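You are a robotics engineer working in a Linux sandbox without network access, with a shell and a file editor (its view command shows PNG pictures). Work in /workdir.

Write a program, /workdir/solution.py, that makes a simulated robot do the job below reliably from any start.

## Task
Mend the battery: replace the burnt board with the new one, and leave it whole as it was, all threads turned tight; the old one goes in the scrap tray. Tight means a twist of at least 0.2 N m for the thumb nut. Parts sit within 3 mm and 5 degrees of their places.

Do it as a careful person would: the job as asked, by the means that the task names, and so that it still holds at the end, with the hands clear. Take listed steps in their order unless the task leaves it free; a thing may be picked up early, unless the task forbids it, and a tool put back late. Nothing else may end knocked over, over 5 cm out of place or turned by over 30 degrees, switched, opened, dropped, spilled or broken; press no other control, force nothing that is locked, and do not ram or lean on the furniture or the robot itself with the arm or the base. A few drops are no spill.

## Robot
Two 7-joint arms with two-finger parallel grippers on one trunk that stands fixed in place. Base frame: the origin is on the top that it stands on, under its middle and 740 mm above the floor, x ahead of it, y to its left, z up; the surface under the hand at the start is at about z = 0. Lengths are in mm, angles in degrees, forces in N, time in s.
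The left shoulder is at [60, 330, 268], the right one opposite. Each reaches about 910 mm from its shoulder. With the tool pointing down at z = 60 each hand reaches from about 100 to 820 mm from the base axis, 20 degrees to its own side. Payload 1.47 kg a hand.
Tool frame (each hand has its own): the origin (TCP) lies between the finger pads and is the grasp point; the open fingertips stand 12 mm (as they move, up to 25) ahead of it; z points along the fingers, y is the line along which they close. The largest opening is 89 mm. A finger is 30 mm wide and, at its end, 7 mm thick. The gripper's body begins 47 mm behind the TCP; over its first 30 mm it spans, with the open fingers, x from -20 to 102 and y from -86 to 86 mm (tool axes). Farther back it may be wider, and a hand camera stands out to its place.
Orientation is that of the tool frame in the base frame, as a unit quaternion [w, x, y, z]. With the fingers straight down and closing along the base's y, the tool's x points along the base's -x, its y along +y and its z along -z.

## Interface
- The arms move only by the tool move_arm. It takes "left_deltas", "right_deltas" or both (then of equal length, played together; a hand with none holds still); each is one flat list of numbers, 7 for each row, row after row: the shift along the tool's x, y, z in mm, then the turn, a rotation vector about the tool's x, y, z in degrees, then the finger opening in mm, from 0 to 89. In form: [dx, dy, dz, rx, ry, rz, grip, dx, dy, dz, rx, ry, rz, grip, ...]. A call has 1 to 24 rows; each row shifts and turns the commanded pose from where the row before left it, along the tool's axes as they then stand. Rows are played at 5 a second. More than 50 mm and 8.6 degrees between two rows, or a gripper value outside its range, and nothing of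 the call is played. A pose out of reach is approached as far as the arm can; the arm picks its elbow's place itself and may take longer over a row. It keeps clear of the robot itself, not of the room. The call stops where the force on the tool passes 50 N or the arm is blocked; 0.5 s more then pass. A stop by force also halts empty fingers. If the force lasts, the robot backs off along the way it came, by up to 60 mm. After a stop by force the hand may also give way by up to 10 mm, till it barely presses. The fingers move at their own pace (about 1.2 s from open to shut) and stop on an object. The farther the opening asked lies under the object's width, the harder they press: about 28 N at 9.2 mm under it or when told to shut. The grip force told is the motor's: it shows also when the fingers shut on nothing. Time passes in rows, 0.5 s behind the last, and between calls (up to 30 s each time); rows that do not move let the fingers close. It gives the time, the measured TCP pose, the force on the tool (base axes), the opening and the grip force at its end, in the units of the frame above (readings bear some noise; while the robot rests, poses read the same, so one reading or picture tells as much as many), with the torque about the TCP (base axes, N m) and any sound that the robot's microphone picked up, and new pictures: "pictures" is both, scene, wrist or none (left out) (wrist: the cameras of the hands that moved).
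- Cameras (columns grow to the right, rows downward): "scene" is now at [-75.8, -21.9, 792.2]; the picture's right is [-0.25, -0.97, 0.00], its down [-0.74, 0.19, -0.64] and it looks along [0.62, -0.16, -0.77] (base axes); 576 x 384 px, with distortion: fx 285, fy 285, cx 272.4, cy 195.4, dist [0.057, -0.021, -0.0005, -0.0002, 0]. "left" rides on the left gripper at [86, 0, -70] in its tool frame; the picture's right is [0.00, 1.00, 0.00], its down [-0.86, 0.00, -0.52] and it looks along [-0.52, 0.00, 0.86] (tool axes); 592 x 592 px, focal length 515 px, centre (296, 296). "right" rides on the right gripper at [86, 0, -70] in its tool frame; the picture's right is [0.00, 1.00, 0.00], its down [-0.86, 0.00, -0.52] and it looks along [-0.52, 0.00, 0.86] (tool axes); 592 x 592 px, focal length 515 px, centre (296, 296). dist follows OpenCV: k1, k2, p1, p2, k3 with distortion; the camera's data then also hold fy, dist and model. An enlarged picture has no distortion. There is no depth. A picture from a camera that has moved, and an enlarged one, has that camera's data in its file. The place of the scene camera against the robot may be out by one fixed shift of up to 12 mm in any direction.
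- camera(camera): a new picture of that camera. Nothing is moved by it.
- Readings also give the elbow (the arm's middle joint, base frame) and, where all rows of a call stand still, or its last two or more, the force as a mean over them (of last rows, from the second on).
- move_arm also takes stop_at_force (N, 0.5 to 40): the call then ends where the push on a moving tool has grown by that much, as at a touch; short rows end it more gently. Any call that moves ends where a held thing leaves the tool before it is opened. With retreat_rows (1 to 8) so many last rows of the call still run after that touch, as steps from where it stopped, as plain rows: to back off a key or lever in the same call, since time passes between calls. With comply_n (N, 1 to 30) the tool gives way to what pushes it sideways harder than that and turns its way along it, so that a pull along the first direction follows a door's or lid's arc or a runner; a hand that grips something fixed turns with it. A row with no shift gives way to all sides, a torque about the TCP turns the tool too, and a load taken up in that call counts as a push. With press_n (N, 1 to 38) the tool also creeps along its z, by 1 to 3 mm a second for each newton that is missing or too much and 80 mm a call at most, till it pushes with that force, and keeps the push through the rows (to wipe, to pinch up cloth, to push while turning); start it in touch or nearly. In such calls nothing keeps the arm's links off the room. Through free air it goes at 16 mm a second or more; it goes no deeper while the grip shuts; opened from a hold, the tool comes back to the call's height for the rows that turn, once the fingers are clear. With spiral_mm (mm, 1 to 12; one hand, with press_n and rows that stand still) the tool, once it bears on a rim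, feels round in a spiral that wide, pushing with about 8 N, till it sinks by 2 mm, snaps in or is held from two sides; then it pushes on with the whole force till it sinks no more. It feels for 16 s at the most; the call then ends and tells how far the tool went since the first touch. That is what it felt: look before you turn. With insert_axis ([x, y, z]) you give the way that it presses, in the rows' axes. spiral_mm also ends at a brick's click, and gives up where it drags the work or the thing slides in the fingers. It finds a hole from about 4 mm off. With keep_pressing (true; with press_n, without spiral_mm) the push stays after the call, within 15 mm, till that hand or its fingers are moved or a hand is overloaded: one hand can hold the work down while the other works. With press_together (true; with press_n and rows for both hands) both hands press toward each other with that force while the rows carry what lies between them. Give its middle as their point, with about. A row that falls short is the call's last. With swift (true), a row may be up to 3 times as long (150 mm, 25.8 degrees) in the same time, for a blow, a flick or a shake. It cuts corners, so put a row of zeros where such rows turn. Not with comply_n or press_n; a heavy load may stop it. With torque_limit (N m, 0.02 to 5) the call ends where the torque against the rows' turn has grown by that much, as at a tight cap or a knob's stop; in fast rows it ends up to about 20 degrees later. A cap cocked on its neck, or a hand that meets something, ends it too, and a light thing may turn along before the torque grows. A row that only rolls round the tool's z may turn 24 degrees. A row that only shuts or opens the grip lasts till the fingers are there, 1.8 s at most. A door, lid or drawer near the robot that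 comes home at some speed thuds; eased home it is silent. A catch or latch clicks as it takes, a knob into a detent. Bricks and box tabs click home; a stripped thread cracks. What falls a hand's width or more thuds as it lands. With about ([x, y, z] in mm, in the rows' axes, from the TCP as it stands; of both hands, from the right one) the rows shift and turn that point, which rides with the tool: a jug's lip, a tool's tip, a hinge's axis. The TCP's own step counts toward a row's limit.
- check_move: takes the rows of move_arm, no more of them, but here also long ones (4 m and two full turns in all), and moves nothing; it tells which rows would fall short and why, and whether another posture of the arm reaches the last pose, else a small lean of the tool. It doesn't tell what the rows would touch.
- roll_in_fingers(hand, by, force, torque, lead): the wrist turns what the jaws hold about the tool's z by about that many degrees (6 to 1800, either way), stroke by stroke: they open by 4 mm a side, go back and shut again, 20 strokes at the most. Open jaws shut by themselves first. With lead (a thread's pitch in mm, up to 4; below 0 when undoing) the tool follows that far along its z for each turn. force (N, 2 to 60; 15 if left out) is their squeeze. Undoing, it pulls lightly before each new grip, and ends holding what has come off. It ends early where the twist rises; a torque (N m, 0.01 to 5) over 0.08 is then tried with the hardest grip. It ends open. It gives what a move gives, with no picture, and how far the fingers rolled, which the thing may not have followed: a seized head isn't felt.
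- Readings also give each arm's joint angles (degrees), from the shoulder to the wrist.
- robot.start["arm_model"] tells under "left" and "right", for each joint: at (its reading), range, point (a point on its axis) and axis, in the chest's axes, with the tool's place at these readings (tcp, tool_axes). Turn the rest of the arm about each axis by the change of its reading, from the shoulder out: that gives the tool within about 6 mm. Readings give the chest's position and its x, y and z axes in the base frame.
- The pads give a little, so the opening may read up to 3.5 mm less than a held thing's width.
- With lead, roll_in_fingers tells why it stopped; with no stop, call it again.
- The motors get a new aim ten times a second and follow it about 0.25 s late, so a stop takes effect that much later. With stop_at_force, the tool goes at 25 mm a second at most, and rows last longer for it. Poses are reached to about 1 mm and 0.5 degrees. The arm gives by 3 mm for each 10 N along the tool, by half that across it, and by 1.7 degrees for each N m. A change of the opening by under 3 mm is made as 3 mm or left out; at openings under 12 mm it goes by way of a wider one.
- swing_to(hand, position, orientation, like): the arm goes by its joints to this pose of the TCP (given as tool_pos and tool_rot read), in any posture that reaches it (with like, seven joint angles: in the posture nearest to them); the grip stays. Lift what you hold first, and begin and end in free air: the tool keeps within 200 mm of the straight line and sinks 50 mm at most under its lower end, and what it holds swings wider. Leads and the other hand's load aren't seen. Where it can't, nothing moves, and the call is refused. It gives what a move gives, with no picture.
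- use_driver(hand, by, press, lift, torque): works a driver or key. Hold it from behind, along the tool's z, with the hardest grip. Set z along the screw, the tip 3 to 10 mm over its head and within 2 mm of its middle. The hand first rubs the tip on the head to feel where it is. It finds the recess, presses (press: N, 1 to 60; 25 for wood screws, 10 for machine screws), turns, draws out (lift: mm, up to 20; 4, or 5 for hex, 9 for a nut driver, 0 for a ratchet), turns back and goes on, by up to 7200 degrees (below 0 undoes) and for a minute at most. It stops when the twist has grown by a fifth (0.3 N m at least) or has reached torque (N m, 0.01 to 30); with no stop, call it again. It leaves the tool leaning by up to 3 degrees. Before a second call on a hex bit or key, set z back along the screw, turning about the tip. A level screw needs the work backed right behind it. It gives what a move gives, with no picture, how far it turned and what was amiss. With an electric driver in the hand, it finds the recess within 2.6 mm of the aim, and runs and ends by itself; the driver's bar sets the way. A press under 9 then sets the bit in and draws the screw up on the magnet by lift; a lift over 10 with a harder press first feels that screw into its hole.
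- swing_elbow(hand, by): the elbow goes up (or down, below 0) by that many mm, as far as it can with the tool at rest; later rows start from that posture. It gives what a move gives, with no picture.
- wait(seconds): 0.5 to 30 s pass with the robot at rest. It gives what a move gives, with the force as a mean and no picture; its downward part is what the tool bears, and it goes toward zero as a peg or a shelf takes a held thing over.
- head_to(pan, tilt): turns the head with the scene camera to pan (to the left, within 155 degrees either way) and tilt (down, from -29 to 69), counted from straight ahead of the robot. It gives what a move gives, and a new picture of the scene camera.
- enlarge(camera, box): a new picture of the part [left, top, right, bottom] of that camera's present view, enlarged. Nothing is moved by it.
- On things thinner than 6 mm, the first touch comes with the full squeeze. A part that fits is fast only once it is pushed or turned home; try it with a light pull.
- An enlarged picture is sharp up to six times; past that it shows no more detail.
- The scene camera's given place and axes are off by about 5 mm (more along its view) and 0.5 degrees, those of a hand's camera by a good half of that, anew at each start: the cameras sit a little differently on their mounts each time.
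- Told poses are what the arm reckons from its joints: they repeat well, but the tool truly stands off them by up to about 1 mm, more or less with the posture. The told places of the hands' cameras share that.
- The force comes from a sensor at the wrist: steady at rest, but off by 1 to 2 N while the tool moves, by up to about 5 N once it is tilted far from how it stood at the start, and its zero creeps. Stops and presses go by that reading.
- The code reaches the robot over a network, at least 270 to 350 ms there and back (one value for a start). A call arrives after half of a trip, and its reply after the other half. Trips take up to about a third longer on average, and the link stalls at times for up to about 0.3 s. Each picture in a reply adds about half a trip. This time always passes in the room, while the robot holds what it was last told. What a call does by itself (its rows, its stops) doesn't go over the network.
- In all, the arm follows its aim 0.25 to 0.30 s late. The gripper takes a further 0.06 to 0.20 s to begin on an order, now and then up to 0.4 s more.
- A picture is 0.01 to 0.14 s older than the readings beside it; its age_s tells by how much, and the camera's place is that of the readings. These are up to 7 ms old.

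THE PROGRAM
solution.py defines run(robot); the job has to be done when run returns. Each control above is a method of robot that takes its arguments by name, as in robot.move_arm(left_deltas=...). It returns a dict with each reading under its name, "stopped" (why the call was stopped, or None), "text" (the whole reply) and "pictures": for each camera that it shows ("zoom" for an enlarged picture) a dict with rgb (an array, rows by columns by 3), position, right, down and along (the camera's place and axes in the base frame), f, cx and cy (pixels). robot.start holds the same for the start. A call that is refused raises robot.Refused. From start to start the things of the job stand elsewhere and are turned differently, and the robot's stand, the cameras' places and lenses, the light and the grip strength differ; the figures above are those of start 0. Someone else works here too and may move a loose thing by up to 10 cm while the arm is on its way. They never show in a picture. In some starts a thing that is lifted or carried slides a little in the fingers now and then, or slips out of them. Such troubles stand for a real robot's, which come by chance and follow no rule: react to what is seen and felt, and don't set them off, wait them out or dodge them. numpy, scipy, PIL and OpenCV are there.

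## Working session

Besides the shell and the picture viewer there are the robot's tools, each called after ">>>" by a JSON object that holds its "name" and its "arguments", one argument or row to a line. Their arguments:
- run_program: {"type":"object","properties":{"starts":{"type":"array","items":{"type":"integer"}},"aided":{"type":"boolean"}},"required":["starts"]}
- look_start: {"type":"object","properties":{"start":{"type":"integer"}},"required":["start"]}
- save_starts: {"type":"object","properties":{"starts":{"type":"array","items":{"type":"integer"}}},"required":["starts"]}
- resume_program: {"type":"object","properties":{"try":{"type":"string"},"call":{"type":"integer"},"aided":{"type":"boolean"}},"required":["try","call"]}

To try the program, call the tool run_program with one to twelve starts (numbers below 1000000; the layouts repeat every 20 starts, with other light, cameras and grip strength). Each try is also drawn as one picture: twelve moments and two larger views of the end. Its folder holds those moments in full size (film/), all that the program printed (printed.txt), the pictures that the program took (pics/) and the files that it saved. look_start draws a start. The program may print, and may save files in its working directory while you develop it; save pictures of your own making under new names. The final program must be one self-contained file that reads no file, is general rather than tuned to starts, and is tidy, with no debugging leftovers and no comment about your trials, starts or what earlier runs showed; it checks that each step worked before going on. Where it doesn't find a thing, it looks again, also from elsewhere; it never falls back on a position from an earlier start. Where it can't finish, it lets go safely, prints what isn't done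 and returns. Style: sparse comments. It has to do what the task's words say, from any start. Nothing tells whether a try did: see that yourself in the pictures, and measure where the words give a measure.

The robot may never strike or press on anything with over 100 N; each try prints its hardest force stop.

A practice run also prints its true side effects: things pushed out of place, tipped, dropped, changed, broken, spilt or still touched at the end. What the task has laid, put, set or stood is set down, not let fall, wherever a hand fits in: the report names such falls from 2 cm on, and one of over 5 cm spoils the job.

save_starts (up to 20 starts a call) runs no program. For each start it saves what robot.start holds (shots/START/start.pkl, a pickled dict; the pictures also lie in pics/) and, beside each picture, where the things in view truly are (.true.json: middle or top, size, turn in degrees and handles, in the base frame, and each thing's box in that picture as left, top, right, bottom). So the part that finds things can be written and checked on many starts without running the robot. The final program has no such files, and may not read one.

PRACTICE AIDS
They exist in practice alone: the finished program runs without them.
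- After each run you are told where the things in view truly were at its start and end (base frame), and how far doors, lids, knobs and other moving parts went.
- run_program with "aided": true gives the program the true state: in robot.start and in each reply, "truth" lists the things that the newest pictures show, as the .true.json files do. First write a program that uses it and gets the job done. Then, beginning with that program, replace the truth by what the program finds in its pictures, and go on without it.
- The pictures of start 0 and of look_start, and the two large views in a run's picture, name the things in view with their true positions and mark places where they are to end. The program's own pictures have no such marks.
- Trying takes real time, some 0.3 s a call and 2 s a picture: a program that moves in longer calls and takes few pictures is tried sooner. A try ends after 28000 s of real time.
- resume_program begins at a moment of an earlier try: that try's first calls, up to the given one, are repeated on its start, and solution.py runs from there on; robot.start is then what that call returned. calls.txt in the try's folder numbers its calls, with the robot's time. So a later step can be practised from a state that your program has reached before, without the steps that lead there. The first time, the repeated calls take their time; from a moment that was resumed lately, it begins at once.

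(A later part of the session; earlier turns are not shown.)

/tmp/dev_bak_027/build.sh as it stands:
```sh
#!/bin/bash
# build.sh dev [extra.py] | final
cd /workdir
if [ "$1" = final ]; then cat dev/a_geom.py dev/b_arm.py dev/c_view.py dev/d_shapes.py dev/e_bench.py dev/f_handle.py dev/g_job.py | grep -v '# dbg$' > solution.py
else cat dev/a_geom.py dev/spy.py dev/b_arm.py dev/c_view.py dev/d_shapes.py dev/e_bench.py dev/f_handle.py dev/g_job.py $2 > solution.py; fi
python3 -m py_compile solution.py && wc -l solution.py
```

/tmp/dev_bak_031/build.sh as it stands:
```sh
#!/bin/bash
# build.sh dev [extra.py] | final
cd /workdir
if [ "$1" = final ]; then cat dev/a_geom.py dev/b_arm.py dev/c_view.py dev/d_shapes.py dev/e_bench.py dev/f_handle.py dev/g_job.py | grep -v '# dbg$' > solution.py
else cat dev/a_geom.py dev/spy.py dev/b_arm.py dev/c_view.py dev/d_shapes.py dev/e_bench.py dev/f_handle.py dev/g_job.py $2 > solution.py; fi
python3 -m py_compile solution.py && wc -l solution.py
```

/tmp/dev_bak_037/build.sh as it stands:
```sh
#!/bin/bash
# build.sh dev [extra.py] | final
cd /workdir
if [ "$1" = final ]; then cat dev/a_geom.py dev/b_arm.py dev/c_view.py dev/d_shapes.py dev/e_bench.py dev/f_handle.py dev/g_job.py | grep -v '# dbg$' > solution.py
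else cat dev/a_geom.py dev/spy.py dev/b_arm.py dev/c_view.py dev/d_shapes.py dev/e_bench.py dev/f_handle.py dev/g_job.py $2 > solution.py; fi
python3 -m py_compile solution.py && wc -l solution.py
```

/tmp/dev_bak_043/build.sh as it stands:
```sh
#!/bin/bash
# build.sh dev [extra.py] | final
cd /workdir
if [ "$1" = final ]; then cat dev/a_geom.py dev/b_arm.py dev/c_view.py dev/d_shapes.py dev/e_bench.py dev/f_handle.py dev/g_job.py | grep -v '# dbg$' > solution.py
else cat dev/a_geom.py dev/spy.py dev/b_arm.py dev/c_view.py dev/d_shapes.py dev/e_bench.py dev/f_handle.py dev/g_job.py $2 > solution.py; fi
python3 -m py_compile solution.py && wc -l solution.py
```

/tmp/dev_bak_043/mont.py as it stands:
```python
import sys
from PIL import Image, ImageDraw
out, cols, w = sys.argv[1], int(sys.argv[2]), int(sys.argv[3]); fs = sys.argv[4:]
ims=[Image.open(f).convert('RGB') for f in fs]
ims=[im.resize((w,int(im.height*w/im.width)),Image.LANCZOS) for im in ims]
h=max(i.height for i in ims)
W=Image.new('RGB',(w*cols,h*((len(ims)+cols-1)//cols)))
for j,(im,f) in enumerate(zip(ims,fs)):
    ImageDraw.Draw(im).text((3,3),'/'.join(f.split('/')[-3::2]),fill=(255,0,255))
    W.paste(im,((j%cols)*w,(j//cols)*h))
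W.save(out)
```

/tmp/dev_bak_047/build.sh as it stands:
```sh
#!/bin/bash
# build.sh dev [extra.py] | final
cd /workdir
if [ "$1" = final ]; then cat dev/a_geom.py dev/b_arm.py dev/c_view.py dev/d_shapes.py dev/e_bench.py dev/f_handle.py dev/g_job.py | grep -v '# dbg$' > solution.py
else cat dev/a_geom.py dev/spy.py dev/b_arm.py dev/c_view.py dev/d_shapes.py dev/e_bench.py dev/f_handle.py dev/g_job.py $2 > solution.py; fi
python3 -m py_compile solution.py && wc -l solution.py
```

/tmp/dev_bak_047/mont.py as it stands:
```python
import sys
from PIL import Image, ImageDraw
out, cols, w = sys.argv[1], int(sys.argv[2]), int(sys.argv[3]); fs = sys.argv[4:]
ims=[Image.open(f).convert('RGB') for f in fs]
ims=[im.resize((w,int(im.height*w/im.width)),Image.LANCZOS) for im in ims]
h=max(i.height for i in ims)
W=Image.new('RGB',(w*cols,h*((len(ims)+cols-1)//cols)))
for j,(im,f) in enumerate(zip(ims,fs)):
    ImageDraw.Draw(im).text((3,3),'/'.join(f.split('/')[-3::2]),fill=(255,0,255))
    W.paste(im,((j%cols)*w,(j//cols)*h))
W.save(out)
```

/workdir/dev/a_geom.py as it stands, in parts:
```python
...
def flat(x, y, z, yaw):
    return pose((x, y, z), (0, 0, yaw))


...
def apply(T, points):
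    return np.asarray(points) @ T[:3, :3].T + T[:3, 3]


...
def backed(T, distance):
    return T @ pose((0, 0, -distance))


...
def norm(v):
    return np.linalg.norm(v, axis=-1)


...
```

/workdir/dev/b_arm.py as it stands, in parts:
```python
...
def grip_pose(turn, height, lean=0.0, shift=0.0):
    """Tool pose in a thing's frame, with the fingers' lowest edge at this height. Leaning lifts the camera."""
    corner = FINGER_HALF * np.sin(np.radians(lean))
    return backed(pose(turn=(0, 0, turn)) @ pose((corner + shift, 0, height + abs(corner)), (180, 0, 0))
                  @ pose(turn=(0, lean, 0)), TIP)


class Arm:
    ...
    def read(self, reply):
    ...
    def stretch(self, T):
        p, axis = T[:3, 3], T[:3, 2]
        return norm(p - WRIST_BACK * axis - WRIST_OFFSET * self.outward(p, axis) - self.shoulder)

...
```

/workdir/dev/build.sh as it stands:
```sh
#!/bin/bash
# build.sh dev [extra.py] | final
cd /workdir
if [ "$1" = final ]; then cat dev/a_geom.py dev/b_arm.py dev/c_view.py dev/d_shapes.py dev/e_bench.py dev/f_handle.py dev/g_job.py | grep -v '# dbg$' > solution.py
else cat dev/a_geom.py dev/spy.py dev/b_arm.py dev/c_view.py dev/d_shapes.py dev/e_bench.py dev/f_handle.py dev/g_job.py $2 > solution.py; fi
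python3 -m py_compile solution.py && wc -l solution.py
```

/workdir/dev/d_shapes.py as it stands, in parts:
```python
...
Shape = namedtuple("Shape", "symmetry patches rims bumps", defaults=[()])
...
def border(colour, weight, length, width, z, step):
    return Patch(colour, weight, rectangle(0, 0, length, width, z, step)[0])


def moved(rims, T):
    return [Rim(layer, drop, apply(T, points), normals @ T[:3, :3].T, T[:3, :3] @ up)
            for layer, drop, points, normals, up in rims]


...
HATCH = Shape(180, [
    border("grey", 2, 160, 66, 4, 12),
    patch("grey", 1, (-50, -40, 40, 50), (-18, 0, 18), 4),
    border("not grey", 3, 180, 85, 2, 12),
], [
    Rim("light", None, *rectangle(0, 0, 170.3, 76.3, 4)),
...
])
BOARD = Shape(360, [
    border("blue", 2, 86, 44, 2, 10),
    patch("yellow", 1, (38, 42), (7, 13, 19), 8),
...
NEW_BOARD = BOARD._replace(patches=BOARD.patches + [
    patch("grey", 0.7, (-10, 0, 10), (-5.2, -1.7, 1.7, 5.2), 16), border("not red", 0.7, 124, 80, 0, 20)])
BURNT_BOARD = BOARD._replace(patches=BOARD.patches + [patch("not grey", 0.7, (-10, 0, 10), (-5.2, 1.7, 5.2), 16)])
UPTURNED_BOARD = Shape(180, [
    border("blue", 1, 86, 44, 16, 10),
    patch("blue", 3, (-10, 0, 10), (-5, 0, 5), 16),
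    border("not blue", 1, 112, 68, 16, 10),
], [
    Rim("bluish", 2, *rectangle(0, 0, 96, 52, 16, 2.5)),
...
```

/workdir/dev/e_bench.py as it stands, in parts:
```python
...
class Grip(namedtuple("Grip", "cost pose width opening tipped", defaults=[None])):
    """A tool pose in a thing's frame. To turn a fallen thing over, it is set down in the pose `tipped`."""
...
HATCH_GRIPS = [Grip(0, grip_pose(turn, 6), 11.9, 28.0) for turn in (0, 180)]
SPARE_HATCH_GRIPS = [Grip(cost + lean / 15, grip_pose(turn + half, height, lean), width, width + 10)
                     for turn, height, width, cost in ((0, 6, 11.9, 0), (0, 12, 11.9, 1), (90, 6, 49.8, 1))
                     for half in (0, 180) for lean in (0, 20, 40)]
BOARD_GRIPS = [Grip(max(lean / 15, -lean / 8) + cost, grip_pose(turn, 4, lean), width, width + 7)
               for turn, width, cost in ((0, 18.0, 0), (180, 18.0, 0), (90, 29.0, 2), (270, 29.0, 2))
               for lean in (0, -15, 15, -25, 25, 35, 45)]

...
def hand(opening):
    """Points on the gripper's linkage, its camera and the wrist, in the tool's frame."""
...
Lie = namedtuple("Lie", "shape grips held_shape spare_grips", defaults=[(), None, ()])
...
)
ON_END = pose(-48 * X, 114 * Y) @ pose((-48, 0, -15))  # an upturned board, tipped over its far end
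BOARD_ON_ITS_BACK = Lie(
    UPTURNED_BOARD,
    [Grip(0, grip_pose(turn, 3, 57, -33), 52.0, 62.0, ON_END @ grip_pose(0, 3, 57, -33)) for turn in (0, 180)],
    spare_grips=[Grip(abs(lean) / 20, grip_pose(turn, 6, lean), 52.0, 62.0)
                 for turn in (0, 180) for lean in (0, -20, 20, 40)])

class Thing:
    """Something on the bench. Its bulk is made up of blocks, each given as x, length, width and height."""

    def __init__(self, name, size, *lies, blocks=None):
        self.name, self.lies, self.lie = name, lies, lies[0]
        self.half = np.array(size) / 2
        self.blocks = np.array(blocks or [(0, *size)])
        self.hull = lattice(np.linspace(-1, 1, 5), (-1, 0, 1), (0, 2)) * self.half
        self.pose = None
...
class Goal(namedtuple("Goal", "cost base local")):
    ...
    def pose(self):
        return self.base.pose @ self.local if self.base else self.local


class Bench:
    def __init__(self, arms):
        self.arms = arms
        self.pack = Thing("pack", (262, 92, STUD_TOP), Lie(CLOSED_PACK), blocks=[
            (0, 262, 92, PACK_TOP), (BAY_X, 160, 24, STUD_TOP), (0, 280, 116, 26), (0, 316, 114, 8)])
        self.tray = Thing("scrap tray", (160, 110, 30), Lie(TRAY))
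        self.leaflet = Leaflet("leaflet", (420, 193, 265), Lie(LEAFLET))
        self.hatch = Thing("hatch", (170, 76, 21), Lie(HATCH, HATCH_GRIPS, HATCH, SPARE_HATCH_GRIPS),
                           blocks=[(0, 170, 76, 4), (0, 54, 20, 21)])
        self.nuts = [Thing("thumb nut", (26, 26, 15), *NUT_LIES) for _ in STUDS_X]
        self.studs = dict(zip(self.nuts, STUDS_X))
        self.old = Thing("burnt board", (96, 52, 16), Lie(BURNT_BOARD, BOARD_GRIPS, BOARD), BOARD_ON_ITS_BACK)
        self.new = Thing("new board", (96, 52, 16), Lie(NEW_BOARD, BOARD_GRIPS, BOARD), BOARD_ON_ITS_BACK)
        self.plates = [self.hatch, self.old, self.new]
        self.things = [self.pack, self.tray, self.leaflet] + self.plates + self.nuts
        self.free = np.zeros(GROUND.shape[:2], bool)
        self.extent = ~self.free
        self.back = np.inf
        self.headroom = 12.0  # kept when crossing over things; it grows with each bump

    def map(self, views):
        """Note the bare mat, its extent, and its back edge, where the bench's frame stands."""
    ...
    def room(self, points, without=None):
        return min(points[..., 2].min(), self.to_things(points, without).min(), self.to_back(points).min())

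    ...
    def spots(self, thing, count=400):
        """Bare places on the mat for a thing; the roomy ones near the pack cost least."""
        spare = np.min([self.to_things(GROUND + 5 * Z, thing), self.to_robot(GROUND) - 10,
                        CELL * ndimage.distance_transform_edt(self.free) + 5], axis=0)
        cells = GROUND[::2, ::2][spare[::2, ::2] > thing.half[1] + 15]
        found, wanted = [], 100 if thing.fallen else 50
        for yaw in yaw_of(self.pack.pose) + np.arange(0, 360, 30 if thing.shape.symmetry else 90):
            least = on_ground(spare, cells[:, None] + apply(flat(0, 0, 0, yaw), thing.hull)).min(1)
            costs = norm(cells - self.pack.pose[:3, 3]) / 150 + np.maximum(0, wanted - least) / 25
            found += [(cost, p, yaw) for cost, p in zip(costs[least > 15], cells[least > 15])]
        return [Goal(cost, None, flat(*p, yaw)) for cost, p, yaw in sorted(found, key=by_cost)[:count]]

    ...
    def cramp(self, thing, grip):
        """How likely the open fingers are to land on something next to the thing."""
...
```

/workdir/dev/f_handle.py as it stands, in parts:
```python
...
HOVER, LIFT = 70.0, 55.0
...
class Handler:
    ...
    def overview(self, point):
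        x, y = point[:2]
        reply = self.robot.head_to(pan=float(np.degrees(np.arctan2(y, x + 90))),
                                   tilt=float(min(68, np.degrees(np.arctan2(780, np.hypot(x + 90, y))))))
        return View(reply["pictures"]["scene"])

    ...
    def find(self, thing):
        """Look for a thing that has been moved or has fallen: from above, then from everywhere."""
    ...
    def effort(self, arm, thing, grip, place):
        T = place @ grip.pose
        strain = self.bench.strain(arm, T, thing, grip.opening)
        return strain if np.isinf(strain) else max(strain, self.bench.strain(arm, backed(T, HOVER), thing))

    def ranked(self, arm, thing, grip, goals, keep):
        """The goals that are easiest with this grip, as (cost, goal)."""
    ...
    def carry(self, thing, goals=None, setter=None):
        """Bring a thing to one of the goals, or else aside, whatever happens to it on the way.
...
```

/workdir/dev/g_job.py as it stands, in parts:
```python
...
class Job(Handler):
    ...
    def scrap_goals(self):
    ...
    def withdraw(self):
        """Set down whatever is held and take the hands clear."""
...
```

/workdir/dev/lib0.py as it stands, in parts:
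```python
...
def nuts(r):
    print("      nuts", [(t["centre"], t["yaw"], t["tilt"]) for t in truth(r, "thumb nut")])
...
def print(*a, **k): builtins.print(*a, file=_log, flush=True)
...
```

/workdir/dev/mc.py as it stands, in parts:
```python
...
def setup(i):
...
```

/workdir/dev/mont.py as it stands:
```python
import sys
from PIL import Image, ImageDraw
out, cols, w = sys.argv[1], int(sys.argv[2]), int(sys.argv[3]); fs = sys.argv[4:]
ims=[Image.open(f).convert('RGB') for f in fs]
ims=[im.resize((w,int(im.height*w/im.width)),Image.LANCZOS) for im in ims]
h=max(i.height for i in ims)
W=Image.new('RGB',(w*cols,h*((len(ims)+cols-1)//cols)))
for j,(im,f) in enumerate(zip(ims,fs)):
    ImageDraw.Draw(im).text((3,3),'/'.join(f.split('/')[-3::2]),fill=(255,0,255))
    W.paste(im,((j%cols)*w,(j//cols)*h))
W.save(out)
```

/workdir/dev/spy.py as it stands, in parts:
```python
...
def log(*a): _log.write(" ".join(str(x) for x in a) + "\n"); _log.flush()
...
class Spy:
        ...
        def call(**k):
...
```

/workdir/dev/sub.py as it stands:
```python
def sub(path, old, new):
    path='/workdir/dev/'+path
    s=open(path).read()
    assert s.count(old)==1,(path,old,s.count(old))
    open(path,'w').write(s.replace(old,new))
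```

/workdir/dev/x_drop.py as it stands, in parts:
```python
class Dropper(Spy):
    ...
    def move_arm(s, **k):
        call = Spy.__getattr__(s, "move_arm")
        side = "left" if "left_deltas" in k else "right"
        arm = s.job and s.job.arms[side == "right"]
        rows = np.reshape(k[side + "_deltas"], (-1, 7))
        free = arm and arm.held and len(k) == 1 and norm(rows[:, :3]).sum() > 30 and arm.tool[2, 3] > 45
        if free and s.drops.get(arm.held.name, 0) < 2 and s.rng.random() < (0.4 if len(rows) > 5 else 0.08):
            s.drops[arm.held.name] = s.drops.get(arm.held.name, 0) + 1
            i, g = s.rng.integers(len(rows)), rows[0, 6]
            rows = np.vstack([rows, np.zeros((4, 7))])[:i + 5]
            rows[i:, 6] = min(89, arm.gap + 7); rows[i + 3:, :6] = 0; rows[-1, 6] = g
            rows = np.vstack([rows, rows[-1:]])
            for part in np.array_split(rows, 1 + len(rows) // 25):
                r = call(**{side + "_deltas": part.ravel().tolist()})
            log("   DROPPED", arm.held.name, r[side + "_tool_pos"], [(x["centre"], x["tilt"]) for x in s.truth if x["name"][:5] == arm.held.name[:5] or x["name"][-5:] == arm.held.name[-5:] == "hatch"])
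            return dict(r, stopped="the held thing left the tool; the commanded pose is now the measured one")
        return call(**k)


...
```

```bash
cd /workdir; cat dev/mc.py dev/fake.py; ls runs/050_start393/pics/*.png | sed -n 22,40p | xargs -n1 basename | tr '\n' ' '; grep -n "back \|calibrated\|spot " runs/050_start390/log.txt | cut -c1-150
```

```text
"""offline planner Monte-Carlo for dropped nuts"""
import sys,pickle,os,time
os.chdir('/workdir/tmp'); exec(compile(open('/workdir/solution.py').read(),'/workdir/solution.py','exec'))
sys.path.insert(0,'/workdir/dev'); from table import truth
log=lambda *a: None
def setup(i):
    class R:
        start=pickle.load(open(f'/workdir/shots/{i}/start.pkl','rb')); Refused=KeyError
    j=Job(R); b=j.bench; th=truth(i)
    th.setdefault('new board',dict(centre=(170,464),yaw=20)); th.setdefault('scrap tray',dict(centre=(250,-420),yaw=-90)); th.setdefault('leaflet',dict(centre=(730,205),yaw=0))
    for t,n in ((b.pack,'scooter pack'),(b.tray,'scrap tray'),(b.new,'new board'),(b.leaflet,'leaflet')): t.pose=flat(*th[n]['centre'][:2],0,th[n]['yaw'])
    p=R.start['pictures']; b.map([View(p[a.side],a) for a in j.arms]+[View(p['scene'])]); j.lay_out_pack()
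    b.back=470
    loc=apply(inv(b.pack.pose),GROUND); b.free|=(b.to_things(GROUND)>10)&(b.to_robot(GROUND)>0)&(norm(loc)<380)&(loc[...,1]>-330)&(loc[...,1]<200)
    j.workers=[a for a in j.arms if b.to_back(a.shoulder)>ELBOW_ROOM] or j.arms
    for t in b.things: t.fitters=j.workers
    st=np.array([[j.stud_strain(a,x) for x in STUDS_X] for a in j.workers]); j.active=j.workers[int(np.argmin(st.sum(1)))]
    return j,b
def pick(j,thing,goals):
    b=j.bench
    for ws in j.choices(thing,goals):
        for a in dict.fromkeys(w.arm for w in ws):
            for w in [w for w in ws if w.arm is a][:20]:
                f=thing.pose@w.grip.pose; l=w.goal.pose@w.grip.release.pose
                if next(b.routes(a,raised(f,LIFT),a.roll(f),backed(l,HOVER),thing,w.grip),None): return w
def desc(w): return '%s %.1f grip %.0f/%.0f -> %s'%(w.arm.side[0],w.cost,yaw_of(w.grip.pose),tilt_of(w.grip.pose)*np.sign(w.grip.pose[2,0]),show(w.goal.pose))
if __name__=='__main__':
    j,b=setup(7); nut=b.nuts[0]; nut.adopt(flat(337.2,104.4,0,90.6),nut.lies[2]); j.active=j.arms[0]
    sp=b.spots(nut); print(len(sp),sorted({tuple(s.pose[:2,3].astype(int).tolist()) for s in sp}))
    for a in j.arms:
        for g in nut.lie.grips:
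            T=nut.pose@g.pose
            print(a.side,show(T),'eff %.1f cramp %.1f roll %.0f str %.0f room %.0f'%(j.effort(a,nut,g,nut.pose),b.cramp(nut,g),a.roll(T),a.stretch(T),b.room(apply(T,hand(36.)),nut)),[round(c,1) for c,_ in j.ranked(a,nut,g.release,sp,2)])
    print(desc(pick(j,nut,sp)))
"""offline planner check from truth + start pictures"""
import sys,pickle,os,time
os.chdir('/workdir/tmp'); exec(compile(open('/workdir/solution.py').read(),'/workdir/solution.py','exec'))
sys.path.insert(0,'/workdir/dev'); from table import truth
for i in map(int,sys.argv[1:]):
    class R:
        start=pickle.load(open(f'/workdir/shots/{i}/start.pkl','rb')); Refused=KeyError
    log=lambda *a: None
    j=Job(R); b=j.bench; th=truth(i); t0=time.time()
    th.setdefault('new board',dict(centre=(230,520),yaw=20)); th.setdefault('scrap tray',dict(centre=(250,-420),yaw=-90)); th.setdefault('leaflet',dict(centre=(730,205),yaw=0))
    for t,n in ((b.pack,'scooter pack'),(b.tray,'scrap tray'),(b.new,'new board'),(b.leaflet,'leaflet')): t.pose=flat(*th[n]['centre'][:2],0,th[n]['yaw'])
    p=R.start['pictures']; b.map([View(p[a.side],a) for a in j.arms]+[View(p['scene'])]); j.lay_out_pack()
    loc=apply(inv(b.pack.pose),GROUND); b.free|=(b.to_things(GROUND)>10)&(b.to_robot(GROUND)>0)&(norm(loc)<330)&(loc[...,1]>-330)
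    for t in b.things: t.fitters=j.arms
    st=np.array([[j.stud_strain(a,x) for x in STUDS_X] for a in j.arms]); j.active=j.arms[int(np.argmin(st.sum(1)))]
    print('S%d back %.0f'%(i,b.back),st.ravel(),j.active.side)
    def rep(thing,goals):
        n=0
        for ws in j.choices(thing,goals):
            for w in ws[:40]:
                a=w.arm; f=thing.pose@w.grip.pose; l=w.goal.pose@w.grip.pose; n+=1
                r=next(b.routes(a,raised(f,LIFT),a.roll(f),backed(l,HOVER),thing,w.grip),None)
                if r: break
            else: continue
            break
        else: print('    NO WAY',thing.name); return
        if thing in (b.old,b.new) or n>1 or w.cost>4: print('    ',thing.name,a.side,'%.1f'%w.cost,'grip %.0f/%.0f'%(yaw_of(w.grip.pose),tilt_of(w.grip.pose)*np.sign(w.grip.pose[2,0])),show(w.goal.pose),'roll %.0f %.0f stretch %.0f %.0f'%(a.roll(f),a.roll(l),a.stretch(f),a.stretch(l)),'z',int(r[1][2,3]),'n',n,'' if w.goals is goals else 'RELAY')
        thing.pose=w.goal.pose; j.active=a
        if w.goals is not goals: rep(thing,goals)
    for t in b.nuts+[b.hatch]: rep(t,b.spots(t))
    print('     aside',*[(inv(b.pack.pose)@t.pose)[:2,3].round() for t in b.nuts+[b.hatch]])
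    rep(b.old,j.scrap_goals()); rep(b.new,[Goal(0,b.pack,j.seat)]); rep(b.hatch,[Goal(0,b.pack,j.lid)])
116_right.png 117_right.png 122_left.png 126_left.png 129_left.png 132_left.png 138_right.png 142_right.png 145_right.png 148_right.png 149_right.png 155_right.png 197_right.png 207_right.png 214_left.png 229_left.png 232_left.png 246_left.png 250_left.png 3:   spot pack 0.92 (550.3 -46.0 0.0|0.0 0.0)
4:   back 456.0 ['right']
7:   spot leaflet 0.73 (580.0 208.0 0.0|14.0 0.0)
8:   spot scrap tray 0.88 (876.0 -104.0 0.0|175.7 0.0)
9:   spot new board 0.82 (277.0 -43.3 0.0|-143.5 0.0)
27:   calibrated right (540.0 -39.8 -0.0|0.1 0.0) 0.95 [-0.14 -1.12 -3.57] [ 0.27 -0.32  0.12]
390:Traceback (most recent call last):
```

```bash
cd /workdir; python3 dev/mont.py tmp/a.png 3 440 runs/050_start393/pics/{207_right,229_left,232_left}.png; cat > tmp/t.py <<'EOF'
import sys; sys.path.insert(0,'/workdir/dev')
from mc import *
j,b=setup(10); j.workers=[j.arms[1]]; j.active=j.arms[1]
b.hatch.pose=flat(545,-266,0,-6); b.nuts[0].pose=flat(575,-153,0,0); b.nuts[1].pose=flat(481,-160,0,0)
b.old.pose=flat(829.8,-101,20.8,-13.5)@pose(turn=(0,17.7,0))
a=j.arms[1]
for lean in (25,35,45,55,60):
    g=Grip(0,grip_pose(0,4,lean),18,25); T=b.old.pose@g.pose
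    print(lean,'str %.0f %.0f room %.0f cramp %.1f'%(a.stretch(T),a.stretch(backed(T,HOVER)),b.room(apply(T,hand(25.)),b.old),b.cramp(b.old,g)),j.effort(a,b.old,g,b.old.pose),[round(c,1) for c,_ in j.ranked(a,b.old,g,j.scrap_goals(),2)])
EOF
python3 tmp/t.py
```

```text
25 str 706 704 room 45 cramp 0.0 inf []
35 str 671 657 room 42 cramp 0.0 inf [np.float64(3.6), np.float64(3.9)]
45 str 640 615 room 36 cramp 0.0 2.0083141830608002 [np.float64(3.1), np.float64(3.3)]
55 str 615 579 room 30 cramp 0.0 0.3542180595434805 []
60 str 605 564 room 26 cramp 0.0 0.0 []
```

View /workdir/tmp/a.png

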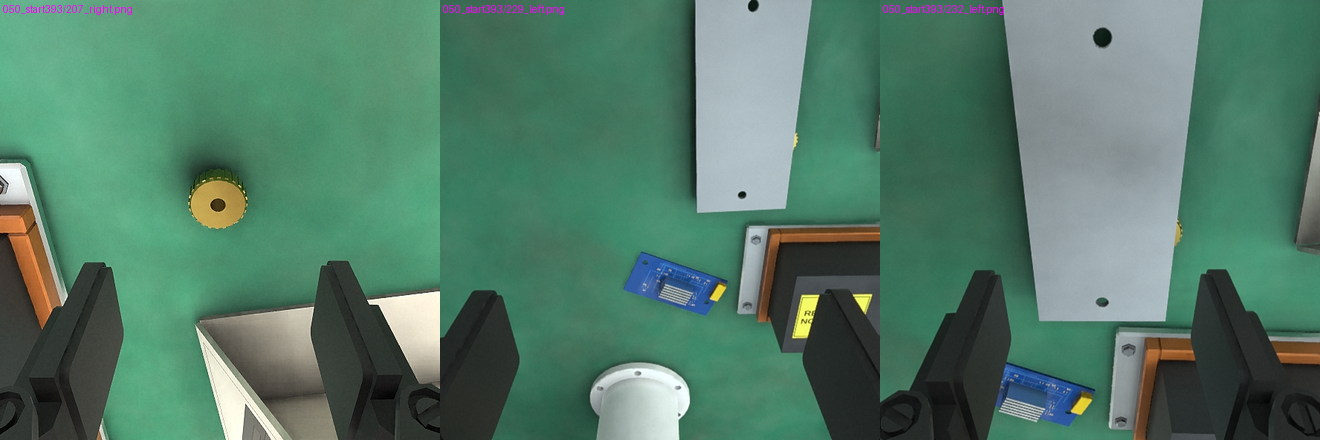

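```bash
cd /workdir/dev; cat > ed_tmp.py <<'EOF'
from sub import sub
sub("d_shapes.py", """BOARD = Shape(360, [
    border("blue", 2, 86, 44, 2, 10),""", """UPTURNED_HATCH = Shape(180, [p._replace(points=p.points + 17 * Z) for p in HATCH.patches],
                       moved(HATCH.rims, pose(17 * Z)))
BOARD = Shape(360, [
    border("blue", 2, 86, 44, 2, 10),""")
s = open("e_bench.py").read()
i, k = s.index("ON_END = "), s.index("class Thing:")
s = s[:i] + '''

def on_its_back(shape, length, width, height, tip):
    """The lie of an upturned plate. It is taken by the edges near one end, and tipped over the other."""
    grips = [grip_pose(turn, 3, 57, 19 - length / 2) for turn in (0, 180)]
    tipped = pose(-length / 2 * X, tip * Y) @ pose((-length / 2, 0, -height)) @ grips[0]
    return Lie(shape, [Grip(0, T, width, width + 10, tipped) for T in grips],
               spare_grips=[Grip(abs(lean) / 20, grip_pose(turn, 3, lean), width, width + 10)
                            for turn in (0, 180) for lean in (0, -20, 20, 40)])


''' + s[k:]
open("e_bench.py", "w").write(s)
sub("e_bench.py", """        self.hatch = Thing("hatch", (170, 76, 21), Lie(HATCH, HATCH_GRIPS, HATCH, SPARE_HATCH_GRIPS),
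                           blocks=[(0, 170, 76, 4), (0, 54, 20, 21)])""", """        self.hatch = Thing("hatch", (170, 76, 21), Lie(HATCH, HATCH_GRIPS, HATCH, SPARE_HATCH_GRIPS),
                           on_its_back(UPTURNED_HATCH, 170, 76, 19, 130), blocks=[(0, 170, 76, 4), (0, 54, 20, 21)])""")
sub("e_bench.py", """        self.old = Thing("burnt board", (96, 52, 16), Lie(BURNT_BOARD, BOARD_GRIPS, BOARD), BOARD_ON_ITS_BACK)
        self.new = Thing("new board", (96, 52, 16), Lie(NEW_BOARD, BOARD_GRIPS, BOARD), BOARD_ON_ITS_BACK)
""", """        upturned = on_its_back(UPTURNED_BOARD, 96, 52, 15, 114)
        self.old = Thing("burnt board", (96, 52, 16), Lie(BURNT_BOARD, BOARD_GRIPS, BOARD), upturned)
        self.new = Thing("new board", (96, 52, 16), Lie(NEW_BOARD, BOARD_GRIPS, BOARD), upturned)
""")
sub("e_bench.py", "for lean in (0, -15, 15, -25, 25, 35, 45)]", "for lean in (0, -15, 15, -25, 25, 35, 45, 57)]")
sub("e_bench.py", """        found, wanted = [], 100 if thing.fallen else 50
""", """        found, wanted = [], 100 if thing.fallen else 50
        distances = norm(cells - self.pack.pose[:3, 3]) + thing.fallen * norm(cells - thing.pose[:3, 3])
""")
sub("e_bench.py", "costs = norm(cells - self.pack.pose[:3, 3]) / 150 +", "costs = distances / 150 +")
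sub("x_drop.py", """                r = call(**{side + "_deltas": part.ravel().tolist()})
""", """                r = call(**{side + "_deltas": part.ravel().tolist()})
                if r["stopped"]: return r
""")
EOF
python3 ed_tmp.py; rm ed_tmp.py
cat > x_state.py <<'EOF'


def restore(robot, cal, poses, active):
    """test only: the job's knowledge at a resumed moment"""
    job = Job(robot); b = job.bench
    for arm in job.arms:
        arm.opening = arm.gap
        if arm.side in cal:
            T, p, t = cal[arm.side]; arm.mount = pose(p, t); job.pack_by_arm[arm] = T
    job.workers = [a for a in job.arms if a.side in cal]
    job.active = job.arms[active == "right"]; b.pack.pose = job.pack_by_arm[job.active]
    for t, T in zip(b.things[1:], poses): t.pose = T
    for t in b.things: t.fitters = job.workers
    b.map([job.overview((380, 0)), job.overview((380, 150)), job.overview((380, -200))])
    return job
EOF
cd ..; grep "calibrated" runs/050_start393/log.txt; grep -n "DROPPED hatch" -B3 runs/050_start393/log.txt | cut -c1-150;  grep "seen thumb" runs/050_start393/log.txt | tail -8; sed -n '/^def on_its_back/,/^class Thing/p' dev/e_bench.py
```

```text
   calibrated left (258.8 60.2 0.0|-89.9 0.1) 0.94 [ 0.19 -0.06  0.08] [ 0.25 -0.1   0.14]
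   calibrated right (261.0 59.2 0.0|-90.0 0.1) 0.97 [0.87 2.96 3.48] [0.   0.12 0.46]
351-#185 check L ok
352-#186 move_ L  t408 n23 g0.0 p[418.1,297.4,101.2] yaw-0.3 tilt0.5 q[-24,-9,30,149,8,39,-1] F[0.2,0.1,0.3] Mz0.00 gap0.0/18 heard: thud
353-      T (service,[425,232,11],2,180)
354:   DROPPED hatch [418.1, 297.4, 101.2] [([425.0, 232.0, 11.0], 180)]
   seen thumb nut -0.86 (261.4 98.9 62.9|-90.1 0.0) 0
   seen thumb nut -0.22 (257.1 -47.1 72.0|95.3 0.0) 2
   seen thumb nut -0.22 (257.1 -47.1 72.0|95.3 0.0) 2
   seen thumb nut -0.90 (261.5 99.7 55.8|-90.1 0.0) 0
   seen thumb nut -0.90 (261.5 99.7 55.8|-90.1 0.0) 0
   seen thumb nut -0.90 (261.5 99.7 55.8|-90.1 0.0) 0
   seen thumb nut 0.76 (605.7 338.8 0.0|0.0 0.0) 0
   seen thumb nut 0.88 (400.7 201.0 0.1|0.0 0.0) 0
def on_its_back(shape, length, width, height, tip):
    """The lie of an upturned plate. It is taken by the edges near one end, and tipped over the other."""
    grips = [grip_pose(turn, 3, 57, 19 - length / 2) for turn in (0, 180)]
    tipped = pose(-length / 2 * X, tip * Y) @ pose((-length / 2, 0, -height)) @ grips[0]
    return Lie(shape, [Grip(0, T, width, width + 10, tipped) for T in grips],
               spare_grips=[Grip(abs(lean) / 20, grip_pose(turn, 3, lean), width, width + 10)
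                            for turn in (0, 180) for lean in (0, -20, 20, 40)])


class Thing:
```

```bash
cd /workdir; cat dev/x_state.py > tmp/x.py; cat >> tmp/x.py <<'EOF'


def run(robot):
    robot = Spy(robot)
    job = restore(robot, {"left": (flat(258.8, 60.2, 0, -89.9), (0.19, -0.06, 0.08), (0.25, -0.1, 0.14)), "right": (flat(261, 59.2, 0, -90), (0.87, 2.96, 3.48), (0, 0.12, 0.46))},
                  [flat(272, -278, 0, -69), flat(512, -76, 0, -81), flat(418, 297, 70, 0), flat(260, 29, 50, -90), flat(241, 285, 0, -114), flat(605, 338, 0, 0), flat(400.7, 201, 0, 0)], "left")
    b = job.bench
    try:
        job.find(b.hatch)
        job.carry(b.hatch)
    except Exception:
        log(traceback.format_exc())
    job.withdraw()
EOF
dev/build.sh dev tmp/x.py
```

```text
1822 solution.py
```

>>> {"name": "resume_program", "arguments": {
  "try": "050_start393",
  "call": 186,
  "aided": true
}}

```text
start 393: the program ran to its end; ended at 767 s after 209 calls; force stops 0; side effects: none; picture: runs/051_start393/film.png
truly, at the start (base frame, mm): new board middle [241.0, 285.0, 8.0], turned -114.0 degrees; service hatch middle [260.0, 30.0, 79.0], turned -90.0 degrees; thumb nut middle [260.0, 100.0, 79.0], turned -90.0 degrees; thumb nut middle [260.0, -40.0, 79.0], turned -90.0 degrees; scrap top [272.0, -278.0, 4.0], turned -69.0 degrees; leaflet middle [512.0, -76.0, 133.0], turned -81.0 degrees; scooter pack middle [260.0, 60.0, 44.0], turned -90.0 degrees; scrap tray middle [272.0, -278.0, 15.0], turned -69.0 degrees
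truly, at the end (base frame, mm): new board middle [241.0, 285.0, 8.0], turned -114.0 degrees; service hatch middle [428.0, 455.0, 11.0], turned 59.0 degrees; thumb nut middle [601.0, 333.0, 13.0], turned 58.0 degrees; thumb nut middle [400.0, 201.0, 8.0], turned -138.0 degrees; burnt board middle [260.0, 29.0, 58.0], turned -90.0 degrees; scrap top [272.0, -278.0, 4.0], turned -69.0 degrees; leaflet middle [512.0, -76.0, 133.0], turned -81.0 degrees; scooter pack middle [260.0, 59.0, 44.0], turned -90.0 degrees
```

```bash
cd /workdir; grep -v "^   sight\|check . ok" runs/051_start393/log.txt | cut -c1-200 | sed 's/q\[[^]]*\]//' | head -70
```

```text
#1 head_ R {'pan': 0.0, 'tilt': 58.9283419391537} t409 n0 g p[216.6,-521.4,576.6] yaw-17.8 tilt0.4  F[0.1,0.5,0.2] Mz-0.01 gap60.5/0 
#2 head_ R {'pan': 17.700427788667195, 'tilt': 57.686339714287506} t411 n0 g p[216.6,-521.4,576.6] yaw-17.8 tilt0.4  F[0.4,0.6,0.5] Mz-0.01 gap60.5/0 
#3 head_ R {'pan': -23.051300916473025, 'tilt': 56.78117917808121} t413 n0 g p[216.6,-521.4,576.6] yaw-17.8 tilt0.4  F[0.2,0.8,0.1] Mz-0.01 gap60.5/0 
      T (thumbn,[601,333,13],58,90)
#4 move_ L  t415 n3 g0.0 p[418.6,297.9,141.7] yaw-0.3 tilt0.4  F[0.2,-0.2,0.3] Mz0.00 gap0.0/18 
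#6 move_ L  t417 n6 g89.0 p[417.9,297.2,240.0] yaw-0.5 tilt0.2  F[0.7,0.0,0.1] Mz0.00 gap88.7/0 
#7 move_ L {'pictures': 'wrist'} t418 n1 g89.0 p[417.9,297.1,239.8] yaw-0.5 tilt0.2  F[0.6,0.1,0.2] Mz0.00 gap88.7/0 
      T (thumbn,[400,201,8],-138,0)
   seen hatch 0.96 (425.4 232.5 0.2|2.2 0.0) 1
   way hatch left 20.5 grip 0/20 (420.0 440.0 0.0|60.1 0.0) rolls -24 -56 stretch 225 244 z 96
#9 move_ L  t423 n7 g60.0 p[398.2,231.3,97.1] yaw2.1 tilt20.0  F[0.5,0.0,0.3] Mz0.00 gap59.9/0 
#10 move_ L {'pictures': 'wrist'} t424 n1 g60.0 p[398.3,231.4,97.3] yaw2.1 tilt20.0  F[0.5,0.1,0.3] Mz-0.01 gap59.9/0 
   seen hatch 0.87 (425.2 232.7 16.7|2.3 0.2) 0
   way hatch left 6.1 grip 0/0 (420.0 420.0 0.0|60.1 0.0) rolls -17 -46 stretch 304 295 z 102
#12 move_ L  t428 n7 g60.0 p[425.5,232.6,117.2] yaw2.1 tilt0.2  F[0.1,0.1,0.3] Mz0.00 gap59.9/0 
#13 move_ L {'pictures': 'wrist'} t429 n1 g60.0 p[425.3,232.6,117.2] yaw2.1 tilt0.2  F[0.1,0.1,0.4] Mz0.00 gap59.9/0 
   seen hatch 0.85 (424.5 232.5 16.7|2.3 0.2) 0
   way hatch left 6.1 grip 0/0 (420.0 420.0 0.0|60.1 0.0) rolls -17 -46 stretch 303 295 z 102
#15 move_ L  t432 n2 g28.0 p[424.8,232.9,82.8] yaw2.1 tilt0.2  F[0.2,-0.1,0.5] Mz0.00 gap28.1/0 
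#16 move_ L  t433 n2 g28.0 p[424.9,233.0,83.0] yaw2.1 tilt0.2  F[0.3,-0.1,0.5] Mz0.00 gap28.1/0 
#17 move_ L  t435 n2 g28.0 p[424.6,231.9,83.1] yaw2.5 tilt0.2  F[0.5,-0.1,0.4] Mz0.00 gap28.1/0 
#18 move_ L {'stop_at_force': 8} t437 n9 g28.0 p[424.6,231.9,47.3] yaw2.5 tilt0.2  F[0.1,-0.1,0.5] Mz0.00 gap28.1/0 
#19 move_ L  t439 n1 g0.0 p[424.5,232.0,47.2] yaw2.5 tilt0.2  F[0.0,-0.3,0.5] Mz0.00 gap0.0/20 
#20 move_ L  t441 n1 g28.0 p[424.5,232.0,47.3] yaw2.5 tilt0.2  F[0.1,-0.2,0.5] Mz0.00 gap28.1/0 
#21 move_ L  t442 n3 g28.0 p[424.3,231.6,117.6] yaw2.5 tilt0.2  F[0.3,-0.1,0.1] Mz-0.01 gap28.1/0 
   MISSING hatch
#22 move_ L  t444 n2 g28.0 p[424.4,231.6,157.2] yaw2.5 tilt0.2  F[0.3,0.0,0.2] Mz-0.01 gap28.1/0 
#24 move_ L  t446 n5 g89.0 p[424.0,232.9,239.5] yaw2.5 tilt0.4  F[0.2,0.0,0.2] Mz-0.01 gap88.7/0 
#25 move_ L {'pictures': 'wrist'} t447 n1 g89.0 p[423.9,232.9,239.4] yaw2.5 tilt0.4  F[0.3,-0.2,0.2] Mz-0.01 gap88.7/0 
   seen hatch 0.95 (424.6 232.6 -0.0|2.2 0.0) 1
   way hatch right 21.7 grip 0/40 (400.0 420.0 0.0|60.1 0.0) rolls 76 10 stretch 521 609 z 86
#27 move_ L  t453 n15 g89.0 p[220.1,520.9,577.1] yaw67.7 tilt0.3  F[0.4,0.0,0.2] Mz0.00 gap88.7/0 
#29 move_ R  t459 n24 g60.0 p[411.3,120.6,204.9] yaw2.5 tilt35.4  F[-0.5,-0.8,0.2] Mz0.07 gap60.5/0 
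#30 move_ R  t462 n7 g60.0 p[375.3,232.5,87.6] yaw1.8 tilt39.9  F[-0.8,-1.0,0.1] Mz0.10 gap60.5/0 
#31 move_ R {'pictures': 'wrist'} t463 n1 g60.0 p[375.0,232.5,87.6] yaw1.8 tilt39.9  F[-0.7,-1.1,0.0] Mz0.09 gap60.5/0 
   seen hatch 0.89 (426.1 232.4 17.2|2.1 0.3) 0
   way hatch right 9.0 grip 180/0 (140.0 140.0 0.0|-89.9 0.0) rolls -125 -10 stretch 594 401 z 150
#32 swing R {'by': 300} t467 n0 g p[375.0,232.3,87.6] yaw1.8 tilt39.9  F[-0.7,-0.8,0.1] Mz0.07 gap60.5/0 right hand out of reach, approached as far as the arm can: row 1
#33 check R right hand would fall short: row 16, 17, 18 (row 16: the arm would meet the other arm; short by 57.0 mm and 17.0 degrees; another posture of the arm reaches the last pose)
#34 check R right hand would fall short: row 16, 17, 18 (row 16: the arm would meet the other arm; short by 57.0 mm and 17.0 degrees; another posture of the arm reaches the last pose)
#35 check R right hand would fall short: row 16, 17, 18 (row 16: the arm would meet the other arm; short by 58.0 mm and 18.0 degrees; another posture of the arm reaches the last pose)
#36 check R right hand would fall short: row 16, 17, 18 (row 16: the arm would meet the other arm; short by 57.0 mm and 17.0 degrees; another posture of the arm reaches the last pose)
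   way hatch right 9.0 grip 180/0 (120.0 140.0 0.0|-89.9 0.0) rolls -125 -7 stretch 594 398 z 150
#38 check R right hand would fall short: row 15, 16, 17, 18, 19 (row 15: the arm would meet the other arm; short by 20.0 mm and 6.0 degrees; another posture of the arm reaches the last pose)
#39 check R right hand would fall short: row 15, 16, 17, 18, 19 (row 15: the arm would meet the other arm; short by 20.0 mm and 6.0 degrees; another posture of the arm reaches the last pose)
#40 check R right hand would fall short: row 15, 16, 17, 18, 19 (row 15: the arm would meet the other arm; short by 20.0 mm and 6.0 degrees; another posture of the arm reaches the last pose)
#41 check R right hand would fall short: row 15, 16, 17, 18, 19 (row 15: the arm would meet the other arm; short by 20.0 mm and 6.0 degrees; another posture of the arm reaches the last pose)
   way hatch right 13.0 grip 0/0 (140.0 140.0 0.0|90.1 0.0) rolls 55 -10 stretch 594 401 z 150
#43 check R right hand would fall short: row 11, 12 (row 11: the arm would meet the other arm; short by 30.0 mm and 9.0 degrees; another posture of the arm reaches the last pose)
#44 check R right hand would fall short: row 11, 12 (row 11: the arm would meet the other arm; short by 30.0 mm and 9.0 degrees; another posture of the arm reaches the last pose)
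#45 check R right hand would fall short: row 11 (row 11: the arm would meet the other arm; short by 30.0 mm and 9.0 degrees; another posture of the arm reaches the last pose)
#46 check R right hand would fall short: row 11 (row 11: the arm would meet the other arm; short by 30.0 mm and 9.0 degrees; another posture of the arm reaches the last pose)
   way hatch right 13.0 grip 0/0 (120.0 140.0 0.0|90.1 0.0) rolls 55 -7 stretch 594 398 z 150
#48 check R right hand would fall short: row 11, 12, 13 (row 11: the arm would meet the other arm; short by 46.0 mm and 14.0 degrees; another posture of the arm reaches the last pose)
#49 check R right hand would fall short: row 11, 12, 13 (row 11: the arm would meet the other arm; short by 46.0 mm and 14.0 degrees; another posture of the arm reaches the last pose)
#50 check R right hand would fall short: row 11, 12, 13 (row 11: the arm would meet the other arm; short by 46.0 mm and 14.0 degrees; another posture of the arm reaches the last pose)
#51 check R right hand would fall short: row 11, 12, 13 (row 11: the arm would meet the other arm; short by 46.0 mm and 14.0 degrees; another posture of the arm reaches the last pose)
   way hatch right 17.7 grip 0/20 (380.0 360.0 0.0|30.0 0.0) rolls 63 41 stretch 548 618 z 106
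#54 move_ R  t477 n5 g60.0 p[399.9,232.2,119.3] yaw1.9 tilt20.4  F[0.0,0.0,-0.1] Mz-0.01 gap60.5/0 
#55 move_ R {'pictures': 'wrist'} t478 n1 g60.0 p[399.8,232.3,119.5] yaw1.9 tilt20.5  F[0.0,-0.2,-0.1] Mz0.00 gap60.5/0 
   seen hatch 0.99 (426.7 231.9 -0.1|2.1 0.0) 1
   way hatch left 25.0 grip 180/-20 (420.0 440.0 0.0|60.0 0.0) rolls 157 124 stretch 227 244 z 96
#57 move_ R  t487 n24 g60.0 p[235.2,-459.4,542.5] yaw-97.2 tilt1.7  F[0.2,0.6,0.2] Mz-0.01 gap60.5/0 
#58 move_ R  t488 n3 g60.0 p[220.4,-521.9,577.1] yaw-112.6 tilt0.1  F[0.1,0.5,0.5] Mz-0.01 gap60.5/0 
#60 move_ L  t494 n24 g60.0 p[366.5,328.0,269.1] yaw-108.4 tilt14.5  F[1.0,-0.1,1.1] Mz0.00 gap59.9/0 
#61 move_ L  t498 n12 g60.0 p[400.8,231.6,95.7] yaw-178.1 tilt20.0  F[0.6,0.0,0.5] Mz0.00 gap59.9/0 
#62 move_ L {'pictures': 'wrist'} t499 n1 g60.0 p[400.7,231.6,95.5] yaw-178.0 tilt20.1  F[0.7,0.1,0.6] Mz0.00 gap59.9/0 
   seen hatch 0.86 (425.3 233.3 16.6|2.2 0.1) 0
   way hatch left 8.2 grip 180/0 (420.0 420.0 0.0|-119.9 0.0) rolls 163 -46 stretch 303 295 z 102
#64 move_ L  t503 n5 g60.0 p[426.9,234.0,116.1] yaw-178.1 tilt0.4  F[0.9,0.0,0.7] Mz0.00 gap59.9/0 
```

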